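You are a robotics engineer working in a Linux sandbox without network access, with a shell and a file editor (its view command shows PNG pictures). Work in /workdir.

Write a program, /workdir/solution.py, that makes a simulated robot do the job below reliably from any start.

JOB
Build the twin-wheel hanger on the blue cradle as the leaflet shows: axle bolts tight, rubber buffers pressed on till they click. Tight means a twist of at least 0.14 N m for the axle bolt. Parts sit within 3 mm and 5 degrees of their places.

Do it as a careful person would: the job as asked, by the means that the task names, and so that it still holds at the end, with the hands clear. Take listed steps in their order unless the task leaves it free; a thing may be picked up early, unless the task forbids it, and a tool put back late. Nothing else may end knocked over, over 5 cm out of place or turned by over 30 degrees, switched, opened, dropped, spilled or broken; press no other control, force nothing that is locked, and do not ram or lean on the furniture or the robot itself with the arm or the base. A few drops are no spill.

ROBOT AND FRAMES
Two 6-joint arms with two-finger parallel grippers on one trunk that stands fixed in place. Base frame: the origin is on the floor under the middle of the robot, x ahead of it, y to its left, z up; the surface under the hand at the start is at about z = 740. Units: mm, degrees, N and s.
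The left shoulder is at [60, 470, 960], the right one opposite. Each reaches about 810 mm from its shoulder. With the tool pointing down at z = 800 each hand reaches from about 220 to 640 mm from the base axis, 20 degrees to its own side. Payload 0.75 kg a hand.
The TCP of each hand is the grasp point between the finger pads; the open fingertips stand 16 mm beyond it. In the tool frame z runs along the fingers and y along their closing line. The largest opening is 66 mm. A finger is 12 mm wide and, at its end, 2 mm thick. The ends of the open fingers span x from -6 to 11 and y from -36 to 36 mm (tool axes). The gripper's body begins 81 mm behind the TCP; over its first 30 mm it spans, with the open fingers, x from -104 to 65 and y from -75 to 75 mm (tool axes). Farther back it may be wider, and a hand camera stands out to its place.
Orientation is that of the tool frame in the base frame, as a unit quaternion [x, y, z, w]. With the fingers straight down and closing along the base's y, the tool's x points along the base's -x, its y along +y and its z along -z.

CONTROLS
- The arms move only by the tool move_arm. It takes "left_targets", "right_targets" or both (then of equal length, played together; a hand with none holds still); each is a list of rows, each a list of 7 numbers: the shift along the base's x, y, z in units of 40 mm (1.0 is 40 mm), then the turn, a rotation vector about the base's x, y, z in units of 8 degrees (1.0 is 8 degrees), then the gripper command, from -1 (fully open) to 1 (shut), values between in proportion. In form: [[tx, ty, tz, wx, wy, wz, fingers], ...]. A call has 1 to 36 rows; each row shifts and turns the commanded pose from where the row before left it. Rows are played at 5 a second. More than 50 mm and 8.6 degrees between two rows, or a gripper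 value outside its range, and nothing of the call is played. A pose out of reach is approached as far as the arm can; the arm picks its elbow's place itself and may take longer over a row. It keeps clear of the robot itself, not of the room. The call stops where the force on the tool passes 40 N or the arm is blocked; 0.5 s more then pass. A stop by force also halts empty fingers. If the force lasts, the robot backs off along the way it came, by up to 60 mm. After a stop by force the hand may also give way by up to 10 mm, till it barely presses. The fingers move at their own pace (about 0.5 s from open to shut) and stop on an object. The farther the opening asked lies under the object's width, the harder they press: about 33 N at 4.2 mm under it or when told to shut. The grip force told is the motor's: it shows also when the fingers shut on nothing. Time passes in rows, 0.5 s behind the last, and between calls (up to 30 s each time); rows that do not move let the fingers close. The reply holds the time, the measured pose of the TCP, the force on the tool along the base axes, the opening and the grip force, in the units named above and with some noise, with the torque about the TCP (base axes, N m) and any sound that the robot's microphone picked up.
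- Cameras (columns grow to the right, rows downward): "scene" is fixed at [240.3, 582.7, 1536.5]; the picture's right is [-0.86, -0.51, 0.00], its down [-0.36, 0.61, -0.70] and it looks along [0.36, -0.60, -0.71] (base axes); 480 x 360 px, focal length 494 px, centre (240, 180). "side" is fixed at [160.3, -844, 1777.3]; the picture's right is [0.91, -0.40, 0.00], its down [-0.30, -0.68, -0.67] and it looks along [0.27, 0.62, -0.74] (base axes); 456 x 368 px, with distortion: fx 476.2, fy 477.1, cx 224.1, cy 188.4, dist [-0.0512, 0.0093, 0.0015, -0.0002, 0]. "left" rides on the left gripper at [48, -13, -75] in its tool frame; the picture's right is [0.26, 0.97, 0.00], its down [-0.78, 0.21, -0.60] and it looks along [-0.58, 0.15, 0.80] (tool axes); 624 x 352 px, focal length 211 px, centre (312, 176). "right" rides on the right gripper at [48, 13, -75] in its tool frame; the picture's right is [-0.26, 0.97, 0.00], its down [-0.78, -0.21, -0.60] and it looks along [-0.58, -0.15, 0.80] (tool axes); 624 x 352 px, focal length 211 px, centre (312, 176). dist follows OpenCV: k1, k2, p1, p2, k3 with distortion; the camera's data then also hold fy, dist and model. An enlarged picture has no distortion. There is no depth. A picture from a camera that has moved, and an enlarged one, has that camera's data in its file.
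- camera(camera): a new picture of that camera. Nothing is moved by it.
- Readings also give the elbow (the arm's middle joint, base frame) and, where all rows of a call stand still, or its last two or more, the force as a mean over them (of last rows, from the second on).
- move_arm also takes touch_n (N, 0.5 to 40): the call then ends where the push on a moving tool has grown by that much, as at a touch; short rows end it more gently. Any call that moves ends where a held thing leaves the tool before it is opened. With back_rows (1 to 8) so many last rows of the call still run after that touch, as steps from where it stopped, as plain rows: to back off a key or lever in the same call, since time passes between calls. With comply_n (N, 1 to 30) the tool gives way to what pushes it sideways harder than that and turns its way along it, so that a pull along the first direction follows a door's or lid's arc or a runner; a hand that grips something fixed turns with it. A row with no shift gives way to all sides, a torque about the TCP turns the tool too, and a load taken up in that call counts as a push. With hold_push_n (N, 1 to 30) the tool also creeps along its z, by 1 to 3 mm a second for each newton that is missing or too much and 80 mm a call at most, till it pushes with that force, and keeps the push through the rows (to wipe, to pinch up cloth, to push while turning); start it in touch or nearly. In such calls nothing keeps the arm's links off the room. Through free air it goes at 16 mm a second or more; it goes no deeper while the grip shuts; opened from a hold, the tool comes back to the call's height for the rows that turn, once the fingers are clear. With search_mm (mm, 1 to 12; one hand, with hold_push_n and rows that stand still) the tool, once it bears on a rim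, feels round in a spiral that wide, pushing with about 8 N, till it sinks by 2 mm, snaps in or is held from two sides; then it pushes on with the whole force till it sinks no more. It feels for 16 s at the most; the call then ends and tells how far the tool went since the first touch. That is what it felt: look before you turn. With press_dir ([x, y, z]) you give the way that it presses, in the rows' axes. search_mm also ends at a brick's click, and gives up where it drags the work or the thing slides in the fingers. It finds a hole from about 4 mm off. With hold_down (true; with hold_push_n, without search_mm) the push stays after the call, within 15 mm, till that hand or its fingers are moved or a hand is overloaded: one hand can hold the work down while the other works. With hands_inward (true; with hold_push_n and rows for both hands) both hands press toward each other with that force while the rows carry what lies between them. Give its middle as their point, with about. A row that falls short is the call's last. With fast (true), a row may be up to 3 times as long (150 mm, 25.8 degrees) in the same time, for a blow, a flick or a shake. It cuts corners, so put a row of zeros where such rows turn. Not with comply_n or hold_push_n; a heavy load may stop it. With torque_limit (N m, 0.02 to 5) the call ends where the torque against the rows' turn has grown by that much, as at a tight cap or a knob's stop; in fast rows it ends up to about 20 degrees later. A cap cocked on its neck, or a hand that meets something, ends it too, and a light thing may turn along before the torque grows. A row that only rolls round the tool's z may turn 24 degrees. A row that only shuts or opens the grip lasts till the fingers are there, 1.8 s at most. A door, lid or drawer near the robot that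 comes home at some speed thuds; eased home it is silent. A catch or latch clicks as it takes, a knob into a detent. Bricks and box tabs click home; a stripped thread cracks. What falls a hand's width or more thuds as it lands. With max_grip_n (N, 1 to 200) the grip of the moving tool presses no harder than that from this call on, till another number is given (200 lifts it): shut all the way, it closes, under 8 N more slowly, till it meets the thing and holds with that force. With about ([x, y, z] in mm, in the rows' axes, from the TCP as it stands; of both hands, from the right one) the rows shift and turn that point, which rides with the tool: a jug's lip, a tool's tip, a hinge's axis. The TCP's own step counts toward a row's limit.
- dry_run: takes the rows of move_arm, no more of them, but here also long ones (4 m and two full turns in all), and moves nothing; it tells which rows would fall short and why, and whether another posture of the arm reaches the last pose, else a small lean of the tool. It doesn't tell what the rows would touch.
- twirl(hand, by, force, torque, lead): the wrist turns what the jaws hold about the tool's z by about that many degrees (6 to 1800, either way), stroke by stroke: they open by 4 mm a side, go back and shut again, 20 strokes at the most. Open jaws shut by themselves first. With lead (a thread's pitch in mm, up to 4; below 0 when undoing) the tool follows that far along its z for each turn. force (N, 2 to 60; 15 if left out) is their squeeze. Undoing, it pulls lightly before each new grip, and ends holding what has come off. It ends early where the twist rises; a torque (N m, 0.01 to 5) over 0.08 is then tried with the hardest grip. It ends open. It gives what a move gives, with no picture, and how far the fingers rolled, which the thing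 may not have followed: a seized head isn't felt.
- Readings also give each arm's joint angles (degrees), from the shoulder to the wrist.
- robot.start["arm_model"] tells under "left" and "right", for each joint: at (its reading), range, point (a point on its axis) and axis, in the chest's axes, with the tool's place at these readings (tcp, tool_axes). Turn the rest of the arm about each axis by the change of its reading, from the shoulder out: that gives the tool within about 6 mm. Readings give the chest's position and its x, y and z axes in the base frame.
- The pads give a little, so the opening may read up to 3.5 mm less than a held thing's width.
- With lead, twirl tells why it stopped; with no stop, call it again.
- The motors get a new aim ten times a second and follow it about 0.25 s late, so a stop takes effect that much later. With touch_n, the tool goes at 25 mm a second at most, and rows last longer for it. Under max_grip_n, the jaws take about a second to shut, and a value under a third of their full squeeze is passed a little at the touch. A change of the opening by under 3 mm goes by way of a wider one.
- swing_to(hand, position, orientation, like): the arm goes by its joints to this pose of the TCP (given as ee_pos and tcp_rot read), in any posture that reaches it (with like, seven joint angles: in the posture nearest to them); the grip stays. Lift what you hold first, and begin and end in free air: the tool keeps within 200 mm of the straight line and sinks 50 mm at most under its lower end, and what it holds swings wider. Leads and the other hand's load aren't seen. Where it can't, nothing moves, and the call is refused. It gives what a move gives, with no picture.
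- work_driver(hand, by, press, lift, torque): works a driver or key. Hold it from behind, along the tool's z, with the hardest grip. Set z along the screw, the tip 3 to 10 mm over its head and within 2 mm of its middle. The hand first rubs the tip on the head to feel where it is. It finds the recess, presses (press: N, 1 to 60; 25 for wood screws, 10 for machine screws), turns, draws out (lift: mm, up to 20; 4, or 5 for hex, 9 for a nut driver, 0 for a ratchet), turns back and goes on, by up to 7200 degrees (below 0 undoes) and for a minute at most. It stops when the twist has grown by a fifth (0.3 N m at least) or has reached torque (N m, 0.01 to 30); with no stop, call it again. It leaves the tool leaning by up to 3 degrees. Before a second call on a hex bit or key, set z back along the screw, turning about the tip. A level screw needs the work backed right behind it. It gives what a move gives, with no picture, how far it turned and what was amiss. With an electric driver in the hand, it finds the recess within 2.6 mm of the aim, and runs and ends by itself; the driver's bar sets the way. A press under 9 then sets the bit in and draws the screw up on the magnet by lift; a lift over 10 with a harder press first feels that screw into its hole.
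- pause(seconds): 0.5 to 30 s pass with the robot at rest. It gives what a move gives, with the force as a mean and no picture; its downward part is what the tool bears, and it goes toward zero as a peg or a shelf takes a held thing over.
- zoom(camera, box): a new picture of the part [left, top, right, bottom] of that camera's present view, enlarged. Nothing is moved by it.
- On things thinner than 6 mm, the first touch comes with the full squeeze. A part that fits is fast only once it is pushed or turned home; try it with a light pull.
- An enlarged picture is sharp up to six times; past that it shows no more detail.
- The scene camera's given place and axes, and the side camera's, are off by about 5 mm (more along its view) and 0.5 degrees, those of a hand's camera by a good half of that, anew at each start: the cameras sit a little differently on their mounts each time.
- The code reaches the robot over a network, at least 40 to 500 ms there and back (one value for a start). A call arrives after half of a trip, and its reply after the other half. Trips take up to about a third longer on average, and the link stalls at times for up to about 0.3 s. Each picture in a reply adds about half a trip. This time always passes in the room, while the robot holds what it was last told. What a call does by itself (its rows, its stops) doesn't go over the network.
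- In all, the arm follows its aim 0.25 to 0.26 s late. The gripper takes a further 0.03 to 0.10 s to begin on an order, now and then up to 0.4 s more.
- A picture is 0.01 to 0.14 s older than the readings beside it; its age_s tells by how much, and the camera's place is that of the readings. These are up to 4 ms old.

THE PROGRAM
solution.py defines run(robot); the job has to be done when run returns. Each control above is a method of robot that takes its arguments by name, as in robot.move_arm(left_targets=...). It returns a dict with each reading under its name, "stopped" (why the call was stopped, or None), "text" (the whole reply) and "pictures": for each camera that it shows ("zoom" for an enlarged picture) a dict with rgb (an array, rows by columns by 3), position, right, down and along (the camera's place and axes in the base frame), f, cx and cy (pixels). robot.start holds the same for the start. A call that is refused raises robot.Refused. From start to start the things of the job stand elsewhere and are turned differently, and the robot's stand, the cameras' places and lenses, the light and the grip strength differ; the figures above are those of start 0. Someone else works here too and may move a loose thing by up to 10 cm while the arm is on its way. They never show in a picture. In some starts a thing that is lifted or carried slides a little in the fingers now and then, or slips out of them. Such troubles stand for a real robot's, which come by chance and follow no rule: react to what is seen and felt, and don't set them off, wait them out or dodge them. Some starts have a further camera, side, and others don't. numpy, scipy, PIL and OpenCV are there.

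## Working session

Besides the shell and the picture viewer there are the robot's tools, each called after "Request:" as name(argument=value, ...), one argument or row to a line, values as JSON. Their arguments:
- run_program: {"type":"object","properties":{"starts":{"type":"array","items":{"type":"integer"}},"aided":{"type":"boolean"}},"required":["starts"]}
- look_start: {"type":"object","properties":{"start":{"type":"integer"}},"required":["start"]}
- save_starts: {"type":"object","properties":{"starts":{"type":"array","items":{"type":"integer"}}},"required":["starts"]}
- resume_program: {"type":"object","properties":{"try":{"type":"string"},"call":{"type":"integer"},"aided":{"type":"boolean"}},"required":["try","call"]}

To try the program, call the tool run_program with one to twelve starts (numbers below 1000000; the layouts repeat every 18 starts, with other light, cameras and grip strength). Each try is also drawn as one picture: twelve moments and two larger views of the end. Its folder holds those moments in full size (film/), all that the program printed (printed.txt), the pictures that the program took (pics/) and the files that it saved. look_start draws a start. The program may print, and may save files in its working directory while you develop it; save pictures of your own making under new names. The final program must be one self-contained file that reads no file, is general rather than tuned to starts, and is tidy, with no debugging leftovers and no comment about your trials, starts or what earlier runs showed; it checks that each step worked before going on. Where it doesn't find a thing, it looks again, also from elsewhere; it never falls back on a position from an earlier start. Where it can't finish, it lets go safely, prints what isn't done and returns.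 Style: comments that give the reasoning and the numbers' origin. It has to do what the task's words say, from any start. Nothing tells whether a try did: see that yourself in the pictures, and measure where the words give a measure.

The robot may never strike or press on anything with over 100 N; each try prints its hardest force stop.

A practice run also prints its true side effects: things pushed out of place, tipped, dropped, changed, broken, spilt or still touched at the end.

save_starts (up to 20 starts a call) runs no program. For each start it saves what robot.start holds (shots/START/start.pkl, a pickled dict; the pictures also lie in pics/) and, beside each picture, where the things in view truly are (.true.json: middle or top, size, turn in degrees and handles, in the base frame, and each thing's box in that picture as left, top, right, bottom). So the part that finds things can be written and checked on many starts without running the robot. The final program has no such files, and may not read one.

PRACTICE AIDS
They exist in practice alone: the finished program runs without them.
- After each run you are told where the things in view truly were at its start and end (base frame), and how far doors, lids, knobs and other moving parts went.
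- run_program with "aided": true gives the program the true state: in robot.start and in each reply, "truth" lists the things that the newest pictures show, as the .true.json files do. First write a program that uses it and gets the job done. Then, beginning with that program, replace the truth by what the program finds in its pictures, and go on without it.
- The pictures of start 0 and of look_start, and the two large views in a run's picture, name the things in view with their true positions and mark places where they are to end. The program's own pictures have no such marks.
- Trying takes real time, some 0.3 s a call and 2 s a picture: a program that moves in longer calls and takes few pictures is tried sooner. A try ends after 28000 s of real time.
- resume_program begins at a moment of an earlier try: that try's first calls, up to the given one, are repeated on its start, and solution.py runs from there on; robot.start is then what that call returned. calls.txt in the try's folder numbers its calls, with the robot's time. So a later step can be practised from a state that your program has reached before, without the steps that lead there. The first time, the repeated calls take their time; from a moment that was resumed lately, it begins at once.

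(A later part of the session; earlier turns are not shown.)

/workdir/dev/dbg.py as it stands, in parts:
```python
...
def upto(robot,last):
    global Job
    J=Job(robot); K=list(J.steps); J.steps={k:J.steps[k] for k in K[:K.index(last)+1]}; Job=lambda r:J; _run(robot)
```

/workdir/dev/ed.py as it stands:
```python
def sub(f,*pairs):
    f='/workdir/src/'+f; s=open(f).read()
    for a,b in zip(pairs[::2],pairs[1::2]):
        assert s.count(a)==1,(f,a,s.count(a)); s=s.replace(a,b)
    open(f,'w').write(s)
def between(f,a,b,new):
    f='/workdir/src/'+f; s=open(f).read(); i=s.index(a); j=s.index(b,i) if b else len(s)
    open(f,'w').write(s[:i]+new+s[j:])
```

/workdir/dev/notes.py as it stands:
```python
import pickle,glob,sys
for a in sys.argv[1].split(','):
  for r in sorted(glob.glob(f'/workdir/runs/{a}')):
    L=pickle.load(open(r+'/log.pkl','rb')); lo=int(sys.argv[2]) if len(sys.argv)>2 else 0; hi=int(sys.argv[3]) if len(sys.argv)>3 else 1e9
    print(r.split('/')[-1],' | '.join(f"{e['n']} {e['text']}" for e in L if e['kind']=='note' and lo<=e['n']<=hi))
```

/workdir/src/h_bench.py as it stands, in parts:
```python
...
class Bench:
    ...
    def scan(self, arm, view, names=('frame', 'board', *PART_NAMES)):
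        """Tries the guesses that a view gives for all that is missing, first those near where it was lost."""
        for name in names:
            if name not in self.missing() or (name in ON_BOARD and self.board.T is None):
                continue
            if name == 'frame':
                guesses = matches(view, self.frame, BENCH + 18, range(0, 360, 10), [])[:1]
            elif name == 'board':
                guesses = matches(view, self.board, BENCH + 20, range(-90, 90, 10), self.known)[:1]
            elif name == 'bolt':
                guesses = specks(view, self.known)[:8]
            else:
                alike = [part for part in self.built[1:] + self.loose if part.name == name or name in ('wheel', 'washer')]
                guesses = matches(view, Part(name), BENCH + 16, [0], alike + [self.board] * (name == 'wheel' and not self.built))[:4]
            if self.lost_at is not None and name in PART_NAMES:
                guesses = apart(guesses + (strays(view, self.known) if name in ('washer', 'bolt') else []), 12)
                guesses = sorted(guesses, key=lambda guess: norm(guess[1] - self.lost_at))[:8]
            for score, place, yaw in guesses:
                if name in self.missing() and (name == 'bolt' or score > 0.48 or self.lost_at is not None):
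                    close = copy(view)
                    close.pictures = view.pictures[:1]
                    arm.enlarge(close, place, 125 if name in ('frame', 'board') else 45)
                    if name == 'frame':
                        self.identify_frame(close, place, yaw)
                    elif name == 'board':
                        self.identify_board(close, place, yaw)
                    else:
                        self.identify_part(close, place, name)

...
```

```bash
cd /workdir && python3 - <<'E'
exec(open('/workdir/dev/ed.py').read())
sub('h_bench.py',"alike + [self.board] * (name == 'wheel' and not self.built))[:4]","alike)[:4]")
E
python3 dev/build.py dbg.py lab.py; cat src/d_things.py src/g_plan.py
```

```text
# ----------------------------------------------------------------------------------------------
# The things of the job. Sizes were measured in enlarged pictures; each origin is on the underside.
# ----------------------------------------------------------------------------------------------

BENCH = 740.0
CRADLE_TOP, REST_TOP = 16.0, 12.0
PINS, PIN_TOP = (-25.0, -67.0), 10.0         # x on the cradle; height over its top
FRAME_SEAT = pose([45.0, 0, CRADLE_TOP])    # the frame's origin (middle of its crossbar) on the cradle
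PLATE, FORK_UNDER, FORK_TOP, STUD_TOP = 4.0, 24.0, 27.5, 17.0
AXLE_Y, STUD_Y = 50.0, 106.0
FRAME_WEIGHT_AT = (-12.0, 0.0)              # from the sizes of its plates
SIDES = dict(left=1, right=-1)
# The height of each part's underside over the frame's when it is home.
SEATS = dict(wheel=PLATE, bush=PLATE, washer=PLATE + 27, bolt=PLATE + 29 - 30.5, buffer=PLATE)
THREAD, PITCH = 3.5, 1.2                    # a loose bolt stands this high over its seat, and is tight after three turns
SLIDE = 48.0                                # so far from its axle, a wheel is clear of the fork


def make_cradle():
    z = CRADLE_TOP
    shapes = [box(-89.7, 89.7, -121.8, 121.8, 0.5, z, 'blue')]
    shapes += [box(-40, 21, s * 21.1, s * 79.2, z + 0.5, z + PLATE + 0.3, 'wood') for s in (1, -1)]
    shapes += [Cylinder(x, 0, 2.8, z + PIN_TOP - 0.1, z + PIN_TOP, 'steel', (False, True)) for x in PINS]
    return Body('cradle', shapes, [Cylinder(x, 0, 4.8, z, z + PIN_TOP - 3, 'steel') for x in PINS])


def make_frame():
    shapes = [box(-22, 22, -118, 118, 0, PLATE, 'dark'), box(-130, -22, -18, 18, 0, PLATE, 'dark')]
    shapes += [Spot(x - FRAME_SEAT[0, 3], 0, 5.9, PLATE, 'steel') for x in PINS]
    for s in (1, -1):
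        y0, y1 = s * AXLE_Y - 13, s * AXLE_Y + 13
        shapes += [box(-12.8, 32.7, y0, y1, FORK_UNDER, FORK_TOP, 'dark', True), box(29, 32.7, y0, y1, 0, FORK_UNDER, 'dark'),
                   box(22, 29, y0, y1, 0, PLATE, 'dark'), Spot(0, s * AXLE_Y, 7.55, FORK_TOP, 'steel'),
                   Spot(0, s * AXLE_Y, 4.5, PLATE, 'hole'), Cylinder(0, s * STUD_Y, 3, PLATE, STUD_TOP - 1, 'steel')]
    frame = Body('frame', shapes)
    frame.centre, frame.radius = np.array([-40, 0, 10]), 110
    frame.corners = np.array([(x, s * y, 0) for x, y in ((-130, 18), (-22, 118), (22, 118), (33, 63)) for s in (1, -1)])
    frame.underside = np.array([(x, y, 0) for x0, x1, half in ((-22, 22, 118), (-130, -22, 18))
                                for x in np.linspace(x0, x1, (x1 - x0) // 7 + 2) for y in np.linspace(-half, half, half // 4 + 2)])
    return frame


def make_rest():
    """The wooden T that the frame starts on. Its sides lie in shadow, so only its top is measured."""
    bars = (44.5, 68.5, -55, 55), (-68.5, 44.5, -7, 7)
    return Body('rest', [box(*bar, REST_TOP - 0.1, REST_TOP, 'wood', True) for bar in bars], [box(*bar, 0, REST_TOP - 0.1, 'wood') for bar in bars])


# Where the small parts stand on their board: x along it and the height of their undersides.
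ON_BOARD, BOARD_ROWS = dict(bush=(25, 20), washer=(-25, 29), buffer=(-75, 20)), (26, -26)


def make_board():
    shapes = [box(-100, 100, -52, 52, 0, 20, 'wood')] + [Spot(75, y, 4.1, 20, 'hole') for y in BOARD_ROWS]
    x, z = ON_BOARD['washer']
    return Body('board', shapes, [Cylinder(x, y, 9, 20, z, 'wood') for y in BOARD_ROWS])


PART_NAMES = ('wheel', 'bush', 'washer', 'bolt', 'buffer')


def hexagon(across_flats, z):
    return [(*rz(30 + 60 * k)[:2, 0] * across_flats / 2 / np.cos(30 * RAD), z) for k in range(6)]


class Part(Body):
    """A round part, upright when its z points up. The fingers hold it at the height grip, where it is
    width wide, and reach below under that height. Rests are the tilts at which it can lie on a floor."""

    def __init__(self, name):
        self.rests, hiding = dict(bush=(0, 79, 180), bolt=(80, 180), buffer=(0, 90, 180)).get(name, (0,)), []
        if name == 'wheel':         # the upper lip of the grooved rim
            self.height, self.grip, self.width, self.below = 18.0, 16.5, 56.0, 10.0
            shapes = [Cylinder(0, 0, 28, 15, 17, 'white', (False, True), True), Spot(0, 0, 7.2, 17, 'hole')]
            hiding = [Cylinder(0, 0, 24, 3, 15, 'white'), Cylinder(0, 0, 28, 0, 3, 'white')]
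        elif name == 'bush':        # the flange
            self.height, self.grip, self.width, self.below = 27.0, 25.5, 22.0, 4.5
            shapes = [Cylinder(0, 0, 11, 24, 27, 'brass', creases=True), Cylinder(0, 0, 7, 2, 24, 'brass', (False, False)),
                      Cylinder(0, 0, 5.6, 0, 2, 'brass', (True, False)), Spot(0, 0, 5.3, 27, 'brass')]
        elif name == 'washer':
            self.height, self.grip, self.width, self.below = 2.0, 1.0, 22.0, 4.2
            shapes = [Cylinder(0, 0, 11, 0, 2, 'zinc'), Spot(0, 0, 4.3, 2, 'hole')]
        elif name == 'bolt':        # the head, across its corners
            self.height, self.grip, self.width, self.below = 42.0, 36.0, 22.0, 4.0
            shapes = [Hull(hexagon(19, 30.5) + hexagon(19, 41.2), 'steel', True), Cylinder(0, 0, 4, 0.6, 30.5, 'steel', (False, False)),
                      Cylinder(0, 0, 3.5, 0, 0.6, 'steel', (True, False))]
        else:       # closed and chamfered at its top, with a blind hole from below
            self.height, self.grip, self.width, self.below = 19.0, 13.0, 18.0, 6.0
            shapes = [Cylinder(0, 0, 9, 0, 17.5, 'red'), Cylinder(0, 0, 7, 17.5, 19, 'red', (False, True)), Spot(0, 0, 3.5, 0, 'hole', -1)]
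        super().__init__(name, shapes, hiding)
        self.centre, self.radius = self.height / 2 * UP, max(self.width, self.height) / 2
        self.corners = np.array(hexagon(self.width, 0) + hexagon(self.width, self.height))
        self.rims = [(z, s.radius) for s in shapes + hiding if isinstance(s, Cylinder) for z in (s.z0, s.z1)] + [(41.2, 9.5)] * (name == 'bolt')

    def resting(self, tilt, yaw):
        """Its pose on a floor at z = 0, its middle over the origin and its top tilted toward the yaw."""
        R = rz(yaw) @ ry(tilt)
        return pose([*(-R[:2, 2] * self.height / 2), max(r * np.sin(tilt * RAD) - z * np.cos(tilt * RAD) for z, r in self.rims)], R)


# Cross-sections of a finger in the tool's frame: z, then x from and to, and y from and to, counted from
# half the opening. The first two span its wedge, whose inner face falls back by 4.6 degrees.
TIP_Z, TIP_X = 16.0, (-2.2, 7.7)
FINGER_WEDGE = [(TIP_Z, *TIP_X, 0.15, 1.8), (-58, -25.7, 23.3, 6.15, 31.8)]
FINGER_ROOT = [(-40, -21, 21, 4, 26), (-47, -23, 27, 4, 28), (-53, -25, 30, 4, 30), (-80, -25, 30, 4, 38)]


def make_fingers(opening, tool):
    def hull(sections, side):
        return Hull([(x, side * y, z) for z, x0, x1, y0, y1 in sections for x in (x0, x1) for y in (y0, y1)], 'black')
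    return [Body('finger', [hull(FINGER_WEDGE, s)], [hull(FINGER_ROOT, s)], tool @ pose([0, s * opening / 2, 0])) for s in (1, -1)]


# ----------------------------------------------------------------------------------------------
# Choosing an arm and a grip. With the tool upright an arm doesn't reach the axles, so the tool leans.
# ----------------------------------------------------------------------------------------------

FORK_GRIP, FORK_WIDTH = np.array([-6.0, AXLE_Y, FORK_TOP - 2]), 26.0
TIP = np.array([np.mean(TIP_X), 0, TIP_Z])
ROOM = 7.0          # each finger's room at the side of a thing that it goes down to
SHANKS = dict(bolt=(22, 8), bush=(10, 14))      # where else these can be held, and their width there
UNSURE = dict(pinch=2, flat=4)      # the cost of grips that have little hold
HOVER = 35.0        # the height over a grip or a seat from which the hand looks
TRUNK = (190, 835)  # the front (x) and the top (z) of the robot's own body, as dry_run tells them


@lru_cache
def hand_points(opening):
    """Points on the fingers, and on the gripper's body as the task gives it and the wrist, in the tool's frame."""
    (z0, *tip), (z1, *root) = FINGER_WEDGE
    fingers = []
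    for z in (16, 13, 10, 6, 2, -3, -9, -16, -24, -34, -46, -58):
        x0, x1, y0, y1 = np.add(tip, np.subtract(root, tip) * (z - z0) / (z1 - z0))
        fingers += [(x, s * (y + opening / 2), z) for x in np.linspace(x0, x1, 4) for y in (y0, y1) for s in (1, -1)]
    body = [*product(np.linspace(-104, 65, 8), np.linspace(-75, 75, 7), (-81, -111)), *product((-70, 70), (-45, 45), [-HAND])]
    return np.array(fingers), np.array(body)


def pad_point(lean, below):
    """The middle of the finger's level chord at the height below over its lowest corner, in the tool's frame."""
    lean = wrap(lean, 180)
    down = np.array([np.sin(lean * RAD), np.cos(lean * RAD)])
    (z0, a0, b0, *_), (z1, a1, b1, *_) = FINGER_WEDGE
    corners = np.array([(a1, z1), (a0, z0), (b0, z0), (b1, z1)])
    depth = corners @ down - (corners @ down).max() + below
    ends = [p + (q - p) * d / (d - e) for p, q, d, e in zip(corners, corners[1:], depth, depth[1:]) if (d > 0) != (e > 0)]
    x, z = np.mean(ends, axis=0)
    return np.array([x, 0, z])


def grips(thing, T):
    """Ways to grip a thing that has this pose: a key, which is the same for grips that hold it alike, the
    width between the fingers, and tool poses, each with a cost for being askew."""
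    tilt = angle(T[:3, 2], UP)
    lying = 45 < tilt < 135

    def placed(point, pad, turns, skews=(0,)):
        """A lying part swings round between the closing fingers, so they may come down on it askew."""
        turns = [(skew, rz(skew) @ T[:3, :3] @ R) for R in turns for skew in skews]
        return [((skew / 14) ** 2 + (R[2, 1] / 0.22) ** 2, pose(app(T, point) - R @ pad, R)) for skew, R in turns if R[2, 2] < -0.5]

    for lean in (lean for lean in range(-175, 180, 5) if abs(abs(lean) - tilt) < 60):       # against the thing's axis
        if not isinstance(thing, Part):
            for side, spin in product((1, -1), (0, 180)):
                yield (lean, (side, spin)), FORK_WIDTH, placed(FORK_GRIP * [1, side, 1], pad_point(lean, 7), [tool_axes(spin, lean)])
        elif not lying:
            turns = [tool_axes(azimuth, lean) for azimuth in range(0, 360, 6)]
            yield (lean, 'top'), thing.width, placed(thing.grip * UP, pad_point(lean, thing.below), turns)
            if thing.name == 'washer':      # off its peg, the fingertips can't reach under it
                yield (lean, 'flat'), thing.width, placed(thing.grip * UP, pad_point(lean, 1.8), turns)
            if thing.name in SHANKS and tilt > 135:
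                yield (lean, 'shank'), SHANKS[thing.name][1], placed(SHANKS[thing.name][0] * UP, TIP - [0, 0, 3], turns)
        else:
            turns = [tool_axes(heading(T[2, :2]) + side + roll, lean) for side in (0, 180) for roll in (0, 12, -12)]
            yield (lean, 'top'), thing.width, placed(thing.grip * UP, TIP - [0, 0, 6], turns, (0, 15, -15))
            if thing.name in SHANKS:
                yield (lean, 'shank'), SHANKS[thing.name][1], placed(SHANKS[thing.name][0] * UP, TIP - [0, 0, 3], turns, (0, 20, -20))
    if thing.name == 'bolt' and lying:      # the head is pinched like a coin, with the fingertips just clear of the shank
        turns = [T[:3, :3].T @ tool_axes(heading(T[:3, 2]) + side, lean) for side in (90, -90) for lean in range(-55, 60, 5)]
        yield (90, 'pinch'), 11.5, placed(thing.grip * UP, TIP + [0, 0, 4.5], turns, (0, 12, -12, 24, -24))


def tail_grip(lean):
    """The tool's pose on the frame for lifting it. The frame weighs 4.7 N and twists out of a weak grip anywhere
    but next to its centre of weight: at the root of the tail, with the fingers' steeper edges bearing on the
    crossbar and ending 2 mm under it."""
    R = tool_axes(180, -lean)
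    return pose([-22, 0, -2] - R @ [TIP_X[1], 0, TIP_Z], R)


def head_grip(bolt, lean, azimuth):
    """The tool pose for turning a bolt that stands; the fingertips stay 2 mm over its washer."""
    R = tool_axes(azimuth, lean)
    return pose(app(bolt.T, bolt.grip * UP) - R @ pad_point(lean, 3.5), R)


def allowed(q):
    return (q > LOWEST).all() and (q < HIGHEST).all()


def trunk_gap(arm, X):
    return ((X - arm.shift)[:, [0, 2]] - TRUNK).max(1).min()


def strain(arm, T):
    """How awkward a tool pose is; infinite if it, or the one over it, is out of reach."""
    q = arm.joints(T)
    if not (allowed(q) and allowed(arm.joints(raised(T, 70)))):
        return np.inf
    if trunk_gap(arm, app(T, np.vstack(hand_points(FULLY_OPEN)))) < 22:
        return np.inf
    sight = angle(T[:3, :3] @ ([0, 0, 12] - arm.mount[:3, 3]), -UP)        # a flat view tells little about distance
    return ((max(66 - q[2], 0) / 13) ** 2 + (max(q[1] - 63, 0) / 4) ** 2 + (max(28 - q[4], 0) / 10) ** 2
            + (q[3] / 70) ** 2 + 0.5 * (q[5] / 160) ** 8 + (angle(T[:3, 2], -UP) / 35) ** 2 + (sight / 50) ** 4)


class Room:
    """What the hand has to keep clear of: the bench, the known things and the leaflet.

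    The leaflet stands behind the cradle and behind every part, and leans back by 30 degrees or more."""

    def __init__(self, bodies, leaflet, failed=()):
        self.bodies, self.leaflet, self.failed = bodies, leaflet, failed
        self.sweep = np.zeros((1, 3))       # the shifts through which the hand comes to its pose
        self.favourite = None               # the pose that the hand hovers over already

    def gap(self, X, without=None):
        near = [b.gap(X) for b in self.bodies if b is not without and b.T is not None and not b.held]
        height = X[:, 2] - BENCH
        return min(height.min(), ((self.leaflet - X[:, 0]) * np.cos(30 * RAD) + height * np.sin(30 * RAD)).min(), *near)

    def crowding(self, T, opening, thing):
        """A cost for a hand that comes close to other things, infinite if it meets them. Where a grip has
        failed, something unknown may be in the way."""
        fingers, body = (self.gap(np.vstack(app(T, X) + self.sweep[:, None]), thing) for X in hand_points(opening))
        if fingers < -2.1 or body < 5:
            return np.inf
        unknown = sum(2 * np.exp(-(norm(pose_error(T, other, TIP)) / 25) ** 2) for other in self.failed)
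        return (max(2.5 - fingers, 0) / 2) ** 2 + (max(20 - body, 0) / 10) ** 2 + unknown

    def easiest(self, arm, poses, width, thing):
        """The best of some tool poses: its cost, the pose and the opening to go down with."""
        best = np.inf, None, None
        if self.favourite is not None:
            poses = [(askew + 0.6 * (abs(pose_error(T, self.favourite)) > 10).any(), T) for askew, T in poses]
        for cost, T in sorted(((strain(arm, T) + askew, T) for askew, T in poses), key=lambda pair: pair[0]):
            for room, dearer in ((ROOM, 0), (3, 1.5)):
                if cost + dearer < best[0]:
                    total = cost + dearer + self.crowding(T, min(width + 2 * room, FULLY_OPEN), thing)
                    best = min(best, (total, T, min(width + 2 * room, FULLY_OPEN)), key=lambda option: option[0])
        return best

    def reaches(self, arms, thing, T, keys=None):
        """For each arm and kind of grip that can hold the thing in this pose, the easiest way to."""
        found = {(arm, key): (*self.easiest(arm, poses, width, thing), width)
                 for key, width, poses in grips(thing, T) for arm in arms if keys is None or (arm, key) in keys}
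        return {key: way for key, way in found.items() if way[0] < np.inf}


def best_carry(here, there):
    """The cheapest grip that serves at both ends: its cost, arm and key."""
    return min(((here[k][0] + there[k][0] + UNSURE.get(k[1][1], 0), *k) for k in here if k in there),
               key=lambda carry: carry[0], default=(np.inf, None, None))
```

```bash
cd /workdir && cat src/e_arm.py
```

```text
# ----------------------------------------------------------------------------------------------
# The arms
# ----------------------------------------------------------------------------------------------

# Links as in robot.start["arm_model"]. The upper arm has a kink of 59.55 mm.
UPPER_ARM, KINK, FOREARM, HAND = np.hypot(300, 59.55), np.degrees(np.arctan2(59.55, 300)), 300.0, 199.75
# The joints' ranges less a margin for their lag; the wrist keeps clear of its singular, straight pose.
LOWEST, HIGHEST = np.array([-150, -80, 26, -165, 12, -170]), np.array([150, 68.5, 165, 165, 121, 170])
SOFTNESS = np.array([0.3, 0.21, 0.16, 0.7, 0.58, 5.5])      # degrees for each N m, from pressing on the bench
WIND_UP = np.array([1.2, 1.8, 1.2, 1.5, 1.5, 2.5])          # a tool that is stuck is pushed by no more: some 6 to 10 N
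FULLY_OPEN = 66.0


def chain(q):
    """A point on each joint's axis, the axes and the tool's pose, all from the shoulder."""
    waist = rz(q[0])
    forearm = waist @ ry(q[1] + q[2])
    rolled = forearm @ rz(q[3])
    R = rolled @ ry(q[4]) @ rz(q[5])
    elbow = UPPER_ARM * (waist @ ry(q[1] + KINK))[:, 2]
    wrist = elbow + FOREARM * forearm[:, 2]
    return (np.array([0 * UP, 0 * UP, elbow, wrist, wrist, wrist]),
            np.array([UP, waist[:, 1], waist[:, 1], forearm[:, 2], rolled[:, 1], R[:, 2]]), pose(wrist + HAND * R[:, 2], R))


def jacobian(q, point=(0, 0, 0)):
    """The shift (mm) of a point in the tool's frame and the tool's turn, for each degree of each joint."""
    points, axes, T = chain(q)
    return np.r_[np.cross(axes, app(T, point) - points).T * RAD, axes.T]


def joints_for(T):
    """The elbow-up joint angles for a tool pose given from the shoulder; out of reach the arm is straight."""
    wrist = T[:3, 3] - HAND * T[:3, 2]
    d, slope = norm(wrist), angle(UP, wrist)
    a, b = (np.degrees(np.arccos(np.clip((m * m + d * d - n * n) / (2 * m * d), -1, 1)))
            for m, n in ((UPPER_ARM, FOREARM), (FOREARM, UPPER_ARM)))
    M = (rz(heading(wrist)) @ ry(slope + b)).T @ T[:3, :3]
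    return np.array([heading(wrist), slope - a - KINK, a + b + KINK, heading(M[:, 2]), angle(UP, M[:, 2]), heading([-M[2, 0], M[2, 1]])])


def tool_axes(azimuth, lean):
    """Fingers down, closing level, their tips swung by lean toward the azimuth; the camera is behind them."""
    return rz(azimuth) @ ry(180 - lean)


def pose_error(wanted, actual, point=(0, 0, 0)):
    return np.r_[app(wanted, point) - app(actual, point), rotvec(wanted[:3, :3] @ actual[:3, :3].T)]


class Trouble(Exception):
    """Something did not go as planned; the step may be tried again."""


class Arm:
    """One arm, moved by true poses.

    Two errors lie between a command and the truth. The joints lag behind their aims by their sag and by a
    band of friction: both are learnt from the readings (lag) and added to each command. The readings are
    off by joint offsets, which the hand's camera measures (offsets, shift), and by a small rest that holds
    only near the last picture (local)."""

    def __init__(self, robot, side):
        self.robot, self.side = robot, side
        self.shoulder = np.round(robot.start['chest position']) + [60, 470 * SIDES[side], 0]
        self.offsets, self.shift, self.local = np.zeros(6), np.zeros(3), np.eye(4)
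        # All places are counted from the cradle, so the shift and the waist also take up the error of its first guess.
        askew = np.r_[1, np.zeros(5), np.cross(UP, self.shoulder - [500, 0, 0]) * RAD]
        self.model_doubt = np.diag([0.7, 0.6, 0.6, 2, 1.2, 2.5, 15, 15, 2]) ** 2 + 1.5 ** 2 * np.outer(askew, askew)
        self.lag = np.r_[np.zeros(6), 0.22, 0.85, 0.36, 0.12, 0.05, 0.3]
        self.lag_doubt = np.diag(np.r_[0.1, 0.4, 0.4, 0.3, 0.3, 0.3, 0.08, 0.12, 0.12, 0.06, 0.04, 0.08]) ** 2
        self.way, self.opening, self.load = np.zeros(6), FULLY_OPEN, 0.0
        self.part = self.in_hand = self.source = self.aim = self.grey = None
        self.troubles, self.clicked = 0, False
        self.take(robot.start)
        self.mount = inv(self.read) @ Picture(robot.start['pictures'][side]).read

    # ---- readings and the model ----

    def take(self, reply):
        self.read = pose(reply[self.side + '_ee_pos'], Rotation.from_quat(reply[self.side + '_tcp_rot']).as_matrix())
        self.q = joints_for(pose(-self.shoulder) @ self.read)
        self.width, self.squeeze = reply[self.side + '_gripper_width'], reply[self.side + '_finger_force']
        self.twist = reply[self.side + '_moment'][2]
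        self.clicked |= any(line.startswith('heard') and ('snap' in line or 'click' in line) for line in reply['text'].splitlines())
        self.carry_along()

    def carry_along(self):
        if self.part:
            self.part.T = self.T @ self.in_hand

    def model(self, q):
        return pose(self.shoulder + self.shift) @ chain(q + self.offsets)[2]

    @property
    def T(self):
        return self.local @ self.model(self.q)

    def joints(self, T):
        return joints_for(pose(-self.shoulder - self.shift) @ inv(self.local) @ T) - self.offsets

    def sag(self, q, push=0.0):
        """How far the aims must lie from the joints to bear the arm and its load, and to push down (N)."""
        points, axes, T = chain(q)
        elbow, wrist = points[2], points[3]
        # Weights in N with their places and the number of joints that bear them.
        weights = ((6.0, elbow * 2 / 3, 2), (5.6, (elbow + wrist) / 2, 3), (7.5, app(T, [-20, 0, -100]), 6),
                   (self.load - push, app(T, [0, 0, 10]), 6))
        return SOFTNESS * sum(w / 1000 * (np.cross(p - points, UP) * axes).sum(1) * (np.arange(6) < n) for w, p, n in weights)

    def aim_for(self, q, push=0.0):
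        return q + self.sag(q, push) + self.lag[:6] + self.way * self.lag[6:]

    def learn_lag(self, travelled):
        """A Kalman step on the joints that were at an edge of their band. Aims jitter by 0.7 mm and 0.25 degrees."""
        self.lag_doubt[:6, :6] += np.diag([0.3, 1, 1, 1, 1, 1]) * 0.2 ** 2 * min(0.02 + travelled / 150, 1)
        use = (abs(self.way) == 1) | (np.arange(6) >= 3)
        to_joints = np.linalg.inv(jacobian(self.q))
        noise = to_joints @ np.diag([0.7] * 3 + [0.25] * 3) ** 2 @ to_joints.T + 0.07 ** 2 * np.eye(6)
        H = np.c_[np.eye(6), np.diag(self.way)][use]
        gain = self.lag_doubt @ H.T @ np.linalg.inv(H @ self.lag_doubt @ H.T + noise[use][:, use])
        self.lag += gain @ np.clip(self.aim - self.aim_for(self.q), -1, 1)[use]
        self.lag_doubt -= gain @ H @ self.lag_doubt

    # ---- commands ----

    def swing(self, q):
        """Goes to these joints by an absolute command; rows are relative, so this tells where the aim is."""
        aim = np.clip(q, LOWEST - 3, HIGHEST + 1) + self.sag(q) + self.lag[:6]
        T = pose(self.shoulder) @ chain(aim)[2]
        like = np.insert(aim * ([-1, 1, 1, -1, 1, -1] if self.side == 'left' else 1), 2, 0)
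        self.take(self.robot.swing_to(hand=self.side, position=T[:3, 3].tolist(), like=like.tolist(),
                                      orientation=Rotation.from_matrix(T[:3, :3]).as_quat().tolist()))
        self.aim, self.way = aim, np.zeros(6)

    def play(self, aims, **options):
        """Plays a row for each aim (more if it is too long for one)."""
        poses, rows = [chain(u)[2] for u in [self.aim, *aims]], []
        for a, b in zip(poses, poses[1:]):
            step = pose_error(b, a)
            n = int(max(norm(step[:3]) / 48, norm(step[3:]) / 8.4)) + 1
            rows += [[*(step[:3] / n / 40).tolist(), *(step[3:] / n / 8).tolist(), float(1 - 2 * self.opening / FULLY_OPEN)]] * n
        self.aim = aims[-1]
        for i in range(0, len(rows), 36):
            reply = self.robot.move_arm(**{self.side + '_targets': rows[i:i + 36]}, **options)
            self.take(reply)
            if reply['stopped']:
                raise Trouble(f"the {self.side} arm was {reply['stopped']}")

    def aims_along(self, path, push=0.0):
        """Aims that take the joints along a path; each is put at the edge of its band that it moves toward."""
        aims, rest = [], self.q.copy()
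        for q in path:
            moving = abs(q - rest) > 0.08
            self.way, rest = np.where(moving, np.sign(q - rest), self.way), np.where(moving, q, rest)
            aims.append(self.aim_for(q, push))
        return aims

    def follow(self, path, speed=40.0, opening=None, fingers_first=False, push=None):
        """Along a path of joint angles at up to speed mm a row, easing out so that nothing overshoots.
        With a push (N, downward) the tool is in touch with something; otherwise it has to arrive."""
        path = np.array([self.q, *path])
        if abs(np.diff(path, axis=0)).max() > 90:
            raise Trouble(f'the {self.side} wrist would have to turn over on its way')
        poses = [chain(q)[2] for q in path]
        steps = [pose_error(b, a) for a, b in zip(poses, poses[1:])]
        length = np.cumsum([0] + [max(norm(s[:3]), 5 * norm(s[3:]), 4.5 * abs(d).max(), 1e-6) for s, d in zip(steps, np.diff(path, axis=0))])
        marks, step = [length[-1]], min(speed, 5.0)
        while marks[0] > 1.3 * step:
            marks.insert(0, marks[0] - step)
            step = min(speed, 2.5 * step)
        self.opening = self.opening if opening is None else opening
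        aims = self.aims_along(np.array([np.interp(marks, length, joint) for joint in path.T]).T, push or 0)
        self.play([self.aim] * fingers_first + aims + aims[-1:] * int(length[-1] > 40))
        if push is None:
            short = pose_error(chain(path[-1])[2], chain(self.q)[2])
            if norm(short[:3]) > 18 or norm(short[3:]) > 5:     # three times what the joints' friction explains
                raise Trouble(f'the {self.side} arm did not get where it was sent')
            self.learn_lag(length[-1])

    def line(self, goal, start=None):
        """Joint angles along the straight way to a pose."""
        start = self.T if start is None else start
        step = pose_error(goal, start)
        n = int(max(norm(step[:3]) / 10, norm(step[3:]) / 4)) + 1
        return [self.joints(pose(start[:3, 3] + step[:3] * s, rot(step[3:] * s) @ start[:3, :3])) for s in np.arange(1, n + 1) / n]

    def nudge(self, goal, point, planned=0.0):
        """One small step that brings a point of the tool toward its goal; gives the shift that was commanded.

        Each mm of command adds jitter, so the step is kept close to the planned one, and a joint doesn't turn
        back across its band for a small gain: the others make up for it, at the price of up to 1.5 degrees."""
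        error = pose_error(goal, self.T, point)
        scale = np.array([0.2, 0.2, 0.4] + [1.5 if norm(error[3:]) < 1.5 else 0.12] * 3)
        moving, turning_back = np.array([100, 30, 30, 60, 80, 8]), np.array([60, 150, 100, 0, 0, 8])
        A, error, options = jacobian(self.q, point) / scale[:, None], error / scale, []
        for free in product((True, False), repeat=4):
            free = np.r_[free[:3], True, True, free[3]]
            B = A * free
            step = np.linalg.solve(B.T @ B + np.diag(moving), B.T @ error + moving * planned * free)
            options.append((((B @ step - error) ** 2 + moving * (step - planned) ** 2 + turning_back * (step * self.way < 0)).sum(), step))
        step = min(options, key=lambda option: option[0])[1]
        way = np.where(abs(step) > [0, 0, 0, 0.05, 0.03, 0], np.sign(step), self.way)
        aim, self.way = self.aim + (way - self.way) * self.lag[6:], way
        lead = aim - self.aim_for(self.q)
        step = np.clip(step, np.minimum(-WIND_UP - lead, 0), np.maximum(WIND_UP - lead, 0))
        self.play([aim + step])
        return jacobian(self.q, point)[:3] @ step

    def settle(self, goal, point, within=0.5, tries=4):
        for _ in range(tries):
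            error = pose_error(goal, self.T, point)
            if norm(error[:2]) < within and abs(error[2]) < 1.2 and norm(error[3:]) < 2:
                break
            self.nudge(goal, point)

    def lower(self, goal, point, step=1.5, give=8.0, guided=-np.inf, patience=0, way=None):
        """Takes a point of the tool straight down to its goal, and tells how high over that it ends.

        The arm is soft, so a touch shows as a command that runs ahead of the tool: give (mm) of that, 2 to 3 N,
        ends it. With patience it first feels round for a hole in so many steps of a spiral. Under the height
        guided, the hole leads the way and nothing is corrected sideways. A way gives the pose for each height."""
        ahead, felt, way = 0.0, 0, way or partial(raised, goal)
        for _ in range(80 + patience):
            error = pose_error(goal, self.T, point)[:3]
            height, touching = -error[2], ahead > give
            if height < 0.4 or (touching and (felt >= patience or height < guided)):
                break
            felt += touching
            aside = -error * [1, 1, 0] if height < guided else 0.06 * felt * rz(35 * felt)[:, 0]
            down = 0 if touching else min(step, max(height / 2, 0.6))
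            commanded = self.nudge(pose(aside) @ way(height - down), point, self.joints(way(height - down)) - self.joints(way(height)))
            ahead = max(ahead - commanded[2] - height - pose_error(goal, self.T, point)[2], 0)
        return -pose_error(goal, self.T, point)[2]

    def relax(self):
        """Puts each aim in the middle of its band: the arm stays where it is and presses on nothing."""
        self.way = np.zeros(6)
        self.play([self.aim_for(self.q)])

    def set_fingers(self, opening, **options):
        self.opening = min(opening, FULLY_OPEN)
        self.play([self.aim] * 2, **options)

    # ---- the hand's camera ----

    def look(self, *spots):
        """A picture, and an enlarged one of each spot (centre, radius)."""
        view = View(Picture(self.robot.camera(camera=self.side)['pictures'][self.side]), self.T @ self.mount)
        view.q, view.grey, view.fingers = self.q, self.grey, make_fingers(self.width, inv(self.mount))
        view.mask_fingers(view.pictures[0])
        for centre, radius in spots:
            self.enlarge(view, centre, radius)
        return view

    def enlarge(self, view, centre, radius):
        wide = view.pictures[0]
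        depth = max(app(inv(view.T), centre)[2], 20)
        half = wide.size / 2 * np.clip(2.3 * radius * wide.f / depth / wide.size[1], 1 / 6, 0.8)     # sharp up to six times
        middle = np.clip(view.project(centre), half, wide.size - half)
        reply = self.robot.zoom(camera=self.side, box=np.r_[middle - half, middle + half].tolist())
        view.pictures.append(Picture(reply['pictures']['zoom']))
        view.mask_fingers(view.pictures[-1])

    def find_mount(self, view):
        """The camera sits some mm off its given place on the hand: the fingers in its pictures tell where."""
        self.enlarge(view, app(self.T, [0, 0, 8]), 48)
        fingers, seen = make_fingers(self.width, np.eye(4)), View(view.pictures[0], self.mount.copy())
        seen.pictures = view.pictures
        for finger in fingers:
            finger.held = True
        found = fit(seen, fingers, [Freedom(seen, [3, 3, 3, 0.25, 0.25, 0.25])])
        if min(share for share, _ in found.values()) < 0.5:
            raise Trouble(f'the {self.side} fingers are not to be made out')
        self.mount, view.T, view.fingers = seen.T, self.T @ seen.T, make_fingers(self.width, inv(seen.T))
        for picture in view.pictures:
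            view.mask_fingers(picture)

    def sighting_jacobian(self, q):
        return np.c_[jacobian(q + self.offsets, self.mount[:3, 3]), np.eye(6, 3)]

    def camera_doubt(self, q):
        """How far the camera may be off the model: by its own doubt, and by 1 mm and 0.3 degrees that it can't explain."""
        H = self.sighting_jacobian(q)
        return H @ self.model_doubt @ H.T + np.diag([1.0] * 3 + [0.3] * 3) ** 2

    def believe(self, view, doubt):
        """A Kalman step on the model; and from here on the tool is taken to be where this fitted view puts it."""
        H = self.sighting_jacobian(view.q)
        before = self.camera_doubt(view.q)
        gain = self.model_doubt @ H.T @ np.linalg.inv(before)
        step = gain @ pose_error(view.T, self.model(view.q) @ self.mount)
        self.offsets, self.shift = self.offsets + step[:6], self.shift + step[6:]
        self.model_doubt = self.model_doubt - gain @ (before - doubt) @ gain.T
        self.local = view.T @ inv(self.mount) @ inv(self.model(view.q))
        self.carry_along()
```

```bash
cd /workdir && cat dev/x.py dev/build.py; cat > dev/xp.py <<'E'
def dev(robot): upto(robot,'put in the left bush')
E
python3 dev/build.py dbg.py xp.py; python3 -m pyflakes solution.py 2>/dev/null | head
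```

```text
def dev(robot): _run(robot)
import sys,glob
parts=[open(f).read() for f in sorted(glob.glob('/workdir/src/[a-z]_*.py'))]+[open('/workdir/dev/'+f).read() for f in sys.argv[1:]]
open('/workdir/solution.py','w').write(''.join(parts))
compile(''.join(parts),'s','exec')
```

Request:
run_program(
  starts=[205],
  aided=true,
)

```text
start 205: the program ran to its end; ended at 542 s after 419 calls; force stops 0; side effects: none; picture: runs/031_start205/film.png
truly, at the start (base frame, mm): hanger frame middle [345.0, 349.0, 766.0], turned -68.0 degrees; nylon wheel middle [273.0, -89.0, 749.0], turned 47.0 degrees; brass bush middle [520.0, -84.0, 773.0], turned -89.0 degrees; axle washer middle [470.0, -84.0, 770.0], turned -89.0 degrees; nylon wheel middle [321.0, -217.0, 749.0], turned -78.0 degrees; brass bush middle [521.0, -136.0, 773.0], turned -89.0 degrees; axle washer middle [471.0, -136.0, 770.0], turned -89.0 degrees; axle bolt middle [298.0, 16.0, 747.0], turned -118.0 degrees; rubber buffer middle [420.0, -85.0, 769.0], turned -89.0 degrees; axle bolt middle [595.0, -246.0, 747.0], turned -11.0 degrees; rubber buffer middle [421.0, -137.0, 769.0], turned -89.0 degrees; axle board middle [496.0, -110.0, 756.0], turned -89.0 degrees; nylon guide middle [385.0, -295.0, 753.0], turned -84.0 degrees; coil spring middle [295.0, -330.0, 751.0], turned -95.0 degrees; nylon guide middle [375.0, -355.0, 753.0], turned -98.0 degrees; latch plate middle [495.0, -335.0, 749.0], turned -87.0 degrees
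truly, at the end (base frame, mm): hanger frame middle [437.0, 101.0, 770.0], turned -89.0 degrees; nylon wheel middle [484.0, 152.0, 769.0], turned -146.0 degrees; brass bush middle [484.0, 152.0, 773.0], turned -97.0 degrees; axle washer middle [470.0, -85.0, 770.0], turned -89.0 degrees; nylon wheel middle [487.0, 52.0, 769.0], turned 143.0 degrees; brass bush middle [521.0, -136.0, 773.0], turned -89.0 degrees; axle washer middle [471.0, -136.0, 770.0], turned -89.0 degrees; axle bolt middle [298.0, 16.0, 747.0], turned -118.0 degrees; rubber buffer middle [420.0, -85.0, 769.0], turned -89.0 degrees; axle bolt middle [595.0, -246.0, 747.0], turned -11.0 degrees; rubber buffer middle [421.0, -137.0, 769.0], turned -89.0 degrees; anti-jump disc middle [310.0, 550.0, 749.0], turned -90.0 degrees; wax pot middle [410.0, 535.0, 763.0], turned -90.0 degrees; latch bar middle [295.0, -530.0, 746.0], turned -88.0 degrees; nylon guide middle [375.0, -355.0, 753.0], turned -98.0 degrees; coil spring middle [295.0, -330.0, 751.0], turned -95.0 degrees
239 slide in the left wheel: the wheel is not under the hole of its fork
267 slide in the left wheel: the wheel is not under the hole of its fork
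419 The hanger is built.
419 calls 419 sim 541 real 515
```

```bash
cd /workdir && python3 dev/notes.py '031_*' | tr '|' '\n' | tail -50
```

```text
 29 identify bolt [413. 510. 748.] 0.24 [416.3 527.1 747.9] 80 
 30 identify bolt [578. 192. 748.] 0.48 [561.4 201.4 747.8] 80 
 31 identify bolt [743. 348. 748.] 0.33 [762.7 345.3 748.7] 80 
 32 identify bolt [446. 324. 748.] 0.3 [425.9 307.6 747.5] 80 
 33 identify bolt [422. 552. 748.] 0.15 [414.8 547.8 747.5] 80 
 34 identify bolt [554. 342. 748.] 0.51 [548.8 317.  747.6] 80 
 35 identify bolt [410. 318. 748.] 0.4 [402.9 313.3 747.6] 80 
 36 identify bolt [392. 420. 748.] 0.42 [375.5 416.3 747.5] 80 
 40 identify wheel [ 272. -105.  756.] 1.0 [ 272.4 -103.1  748.6] 0 
 41 identify bolt [296.  18. 748.] 0.93 [296.6   3.9 747.8] 80 
 41 frame [-95.6 267.7  -5.5] [-0.4 -0.2 21.9] [-89.  233.6  -5.7] 
 44 shift 6 0 0 6.5 
 44 wheel l (-5, (1, 0)) 0.6 
 53 short -0.0 
 60 frame [-90.6 270.2  -4.6] [-0.3 -0.3 21.9] [-83.9 236.1  -4.9] 
 64 lift l 15 
 89 hold [-2.  -0.1 -0.8 -1.  -4.  -0.7] 
 89 frame [-84.7 273.9   6.6] [ 0.7  4.1 22.3] [-78.8 239.4  12.8] 
 100 frame [-26.9  53.7   4. ] [0. 0. 0.] [-26.9  53.7   4. ] 
 100 wheel l (-5, (1, 180)) 0.5 
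 111 short -0.5 
 132 left 4.0 
 137 frame [ 2.5 -5.3  3. ] [-0.1  5.4 -1. ] [ 1.4 -3.6 11.7] 
 137 wheel l (-10, (1, 180)) 0.6 
 146 short 0.3 
 182 left 0.8 
 187 frame [-0.6  1.7 -0.4] [-0.2  0.3  0.8] [-0.7  0.3  0. ] 
 194 identify wheel [ 320. -231.  756.] 0.93 [ 320.7 -231.4  750. ] 0 
 194 wheel l (-30, 'top') 2.1  
 206 short -0.7 
 239 wheel off [-0.7 -2.1  0.2] 
 239 !! slide in the left wheel: the wheel is not under the hole of its fork 
 244 wheel l (-5, 'top') 0.2  
 253 short -0.3 
 267 wheel off [-1.2 -1.9  0.2] 
 267 !! slide in the left wheel: the wheel is not under the hole of its fork 
 272 wheel l (-5, 'top') 0.2  
 282 short -0.3 
 296 wheel off [-0.3 -1.3  0.2] 
 296 wheel r (-35, 'top') 4.4  
 306 short 0.0 
 335 wheel off [1.1 0.1 0.3] 
 335 bush r (-20, 'top') 5.2 stage 
 349 short -0.4 
 364 bush l (-5, 'top') 0.2  
 377 short 0.2 
 400 peck bush 0.4 [-0.1 -0.3] -0.4 
 412 bush left 0.4 
 416 bush off [-0.4 -0.3 -0. ] 
 419 !! The hanger is built.
```

```bash
cd /workdir && python3 dev/build.py dbg.py lab.py
```

```text
(no output)
```

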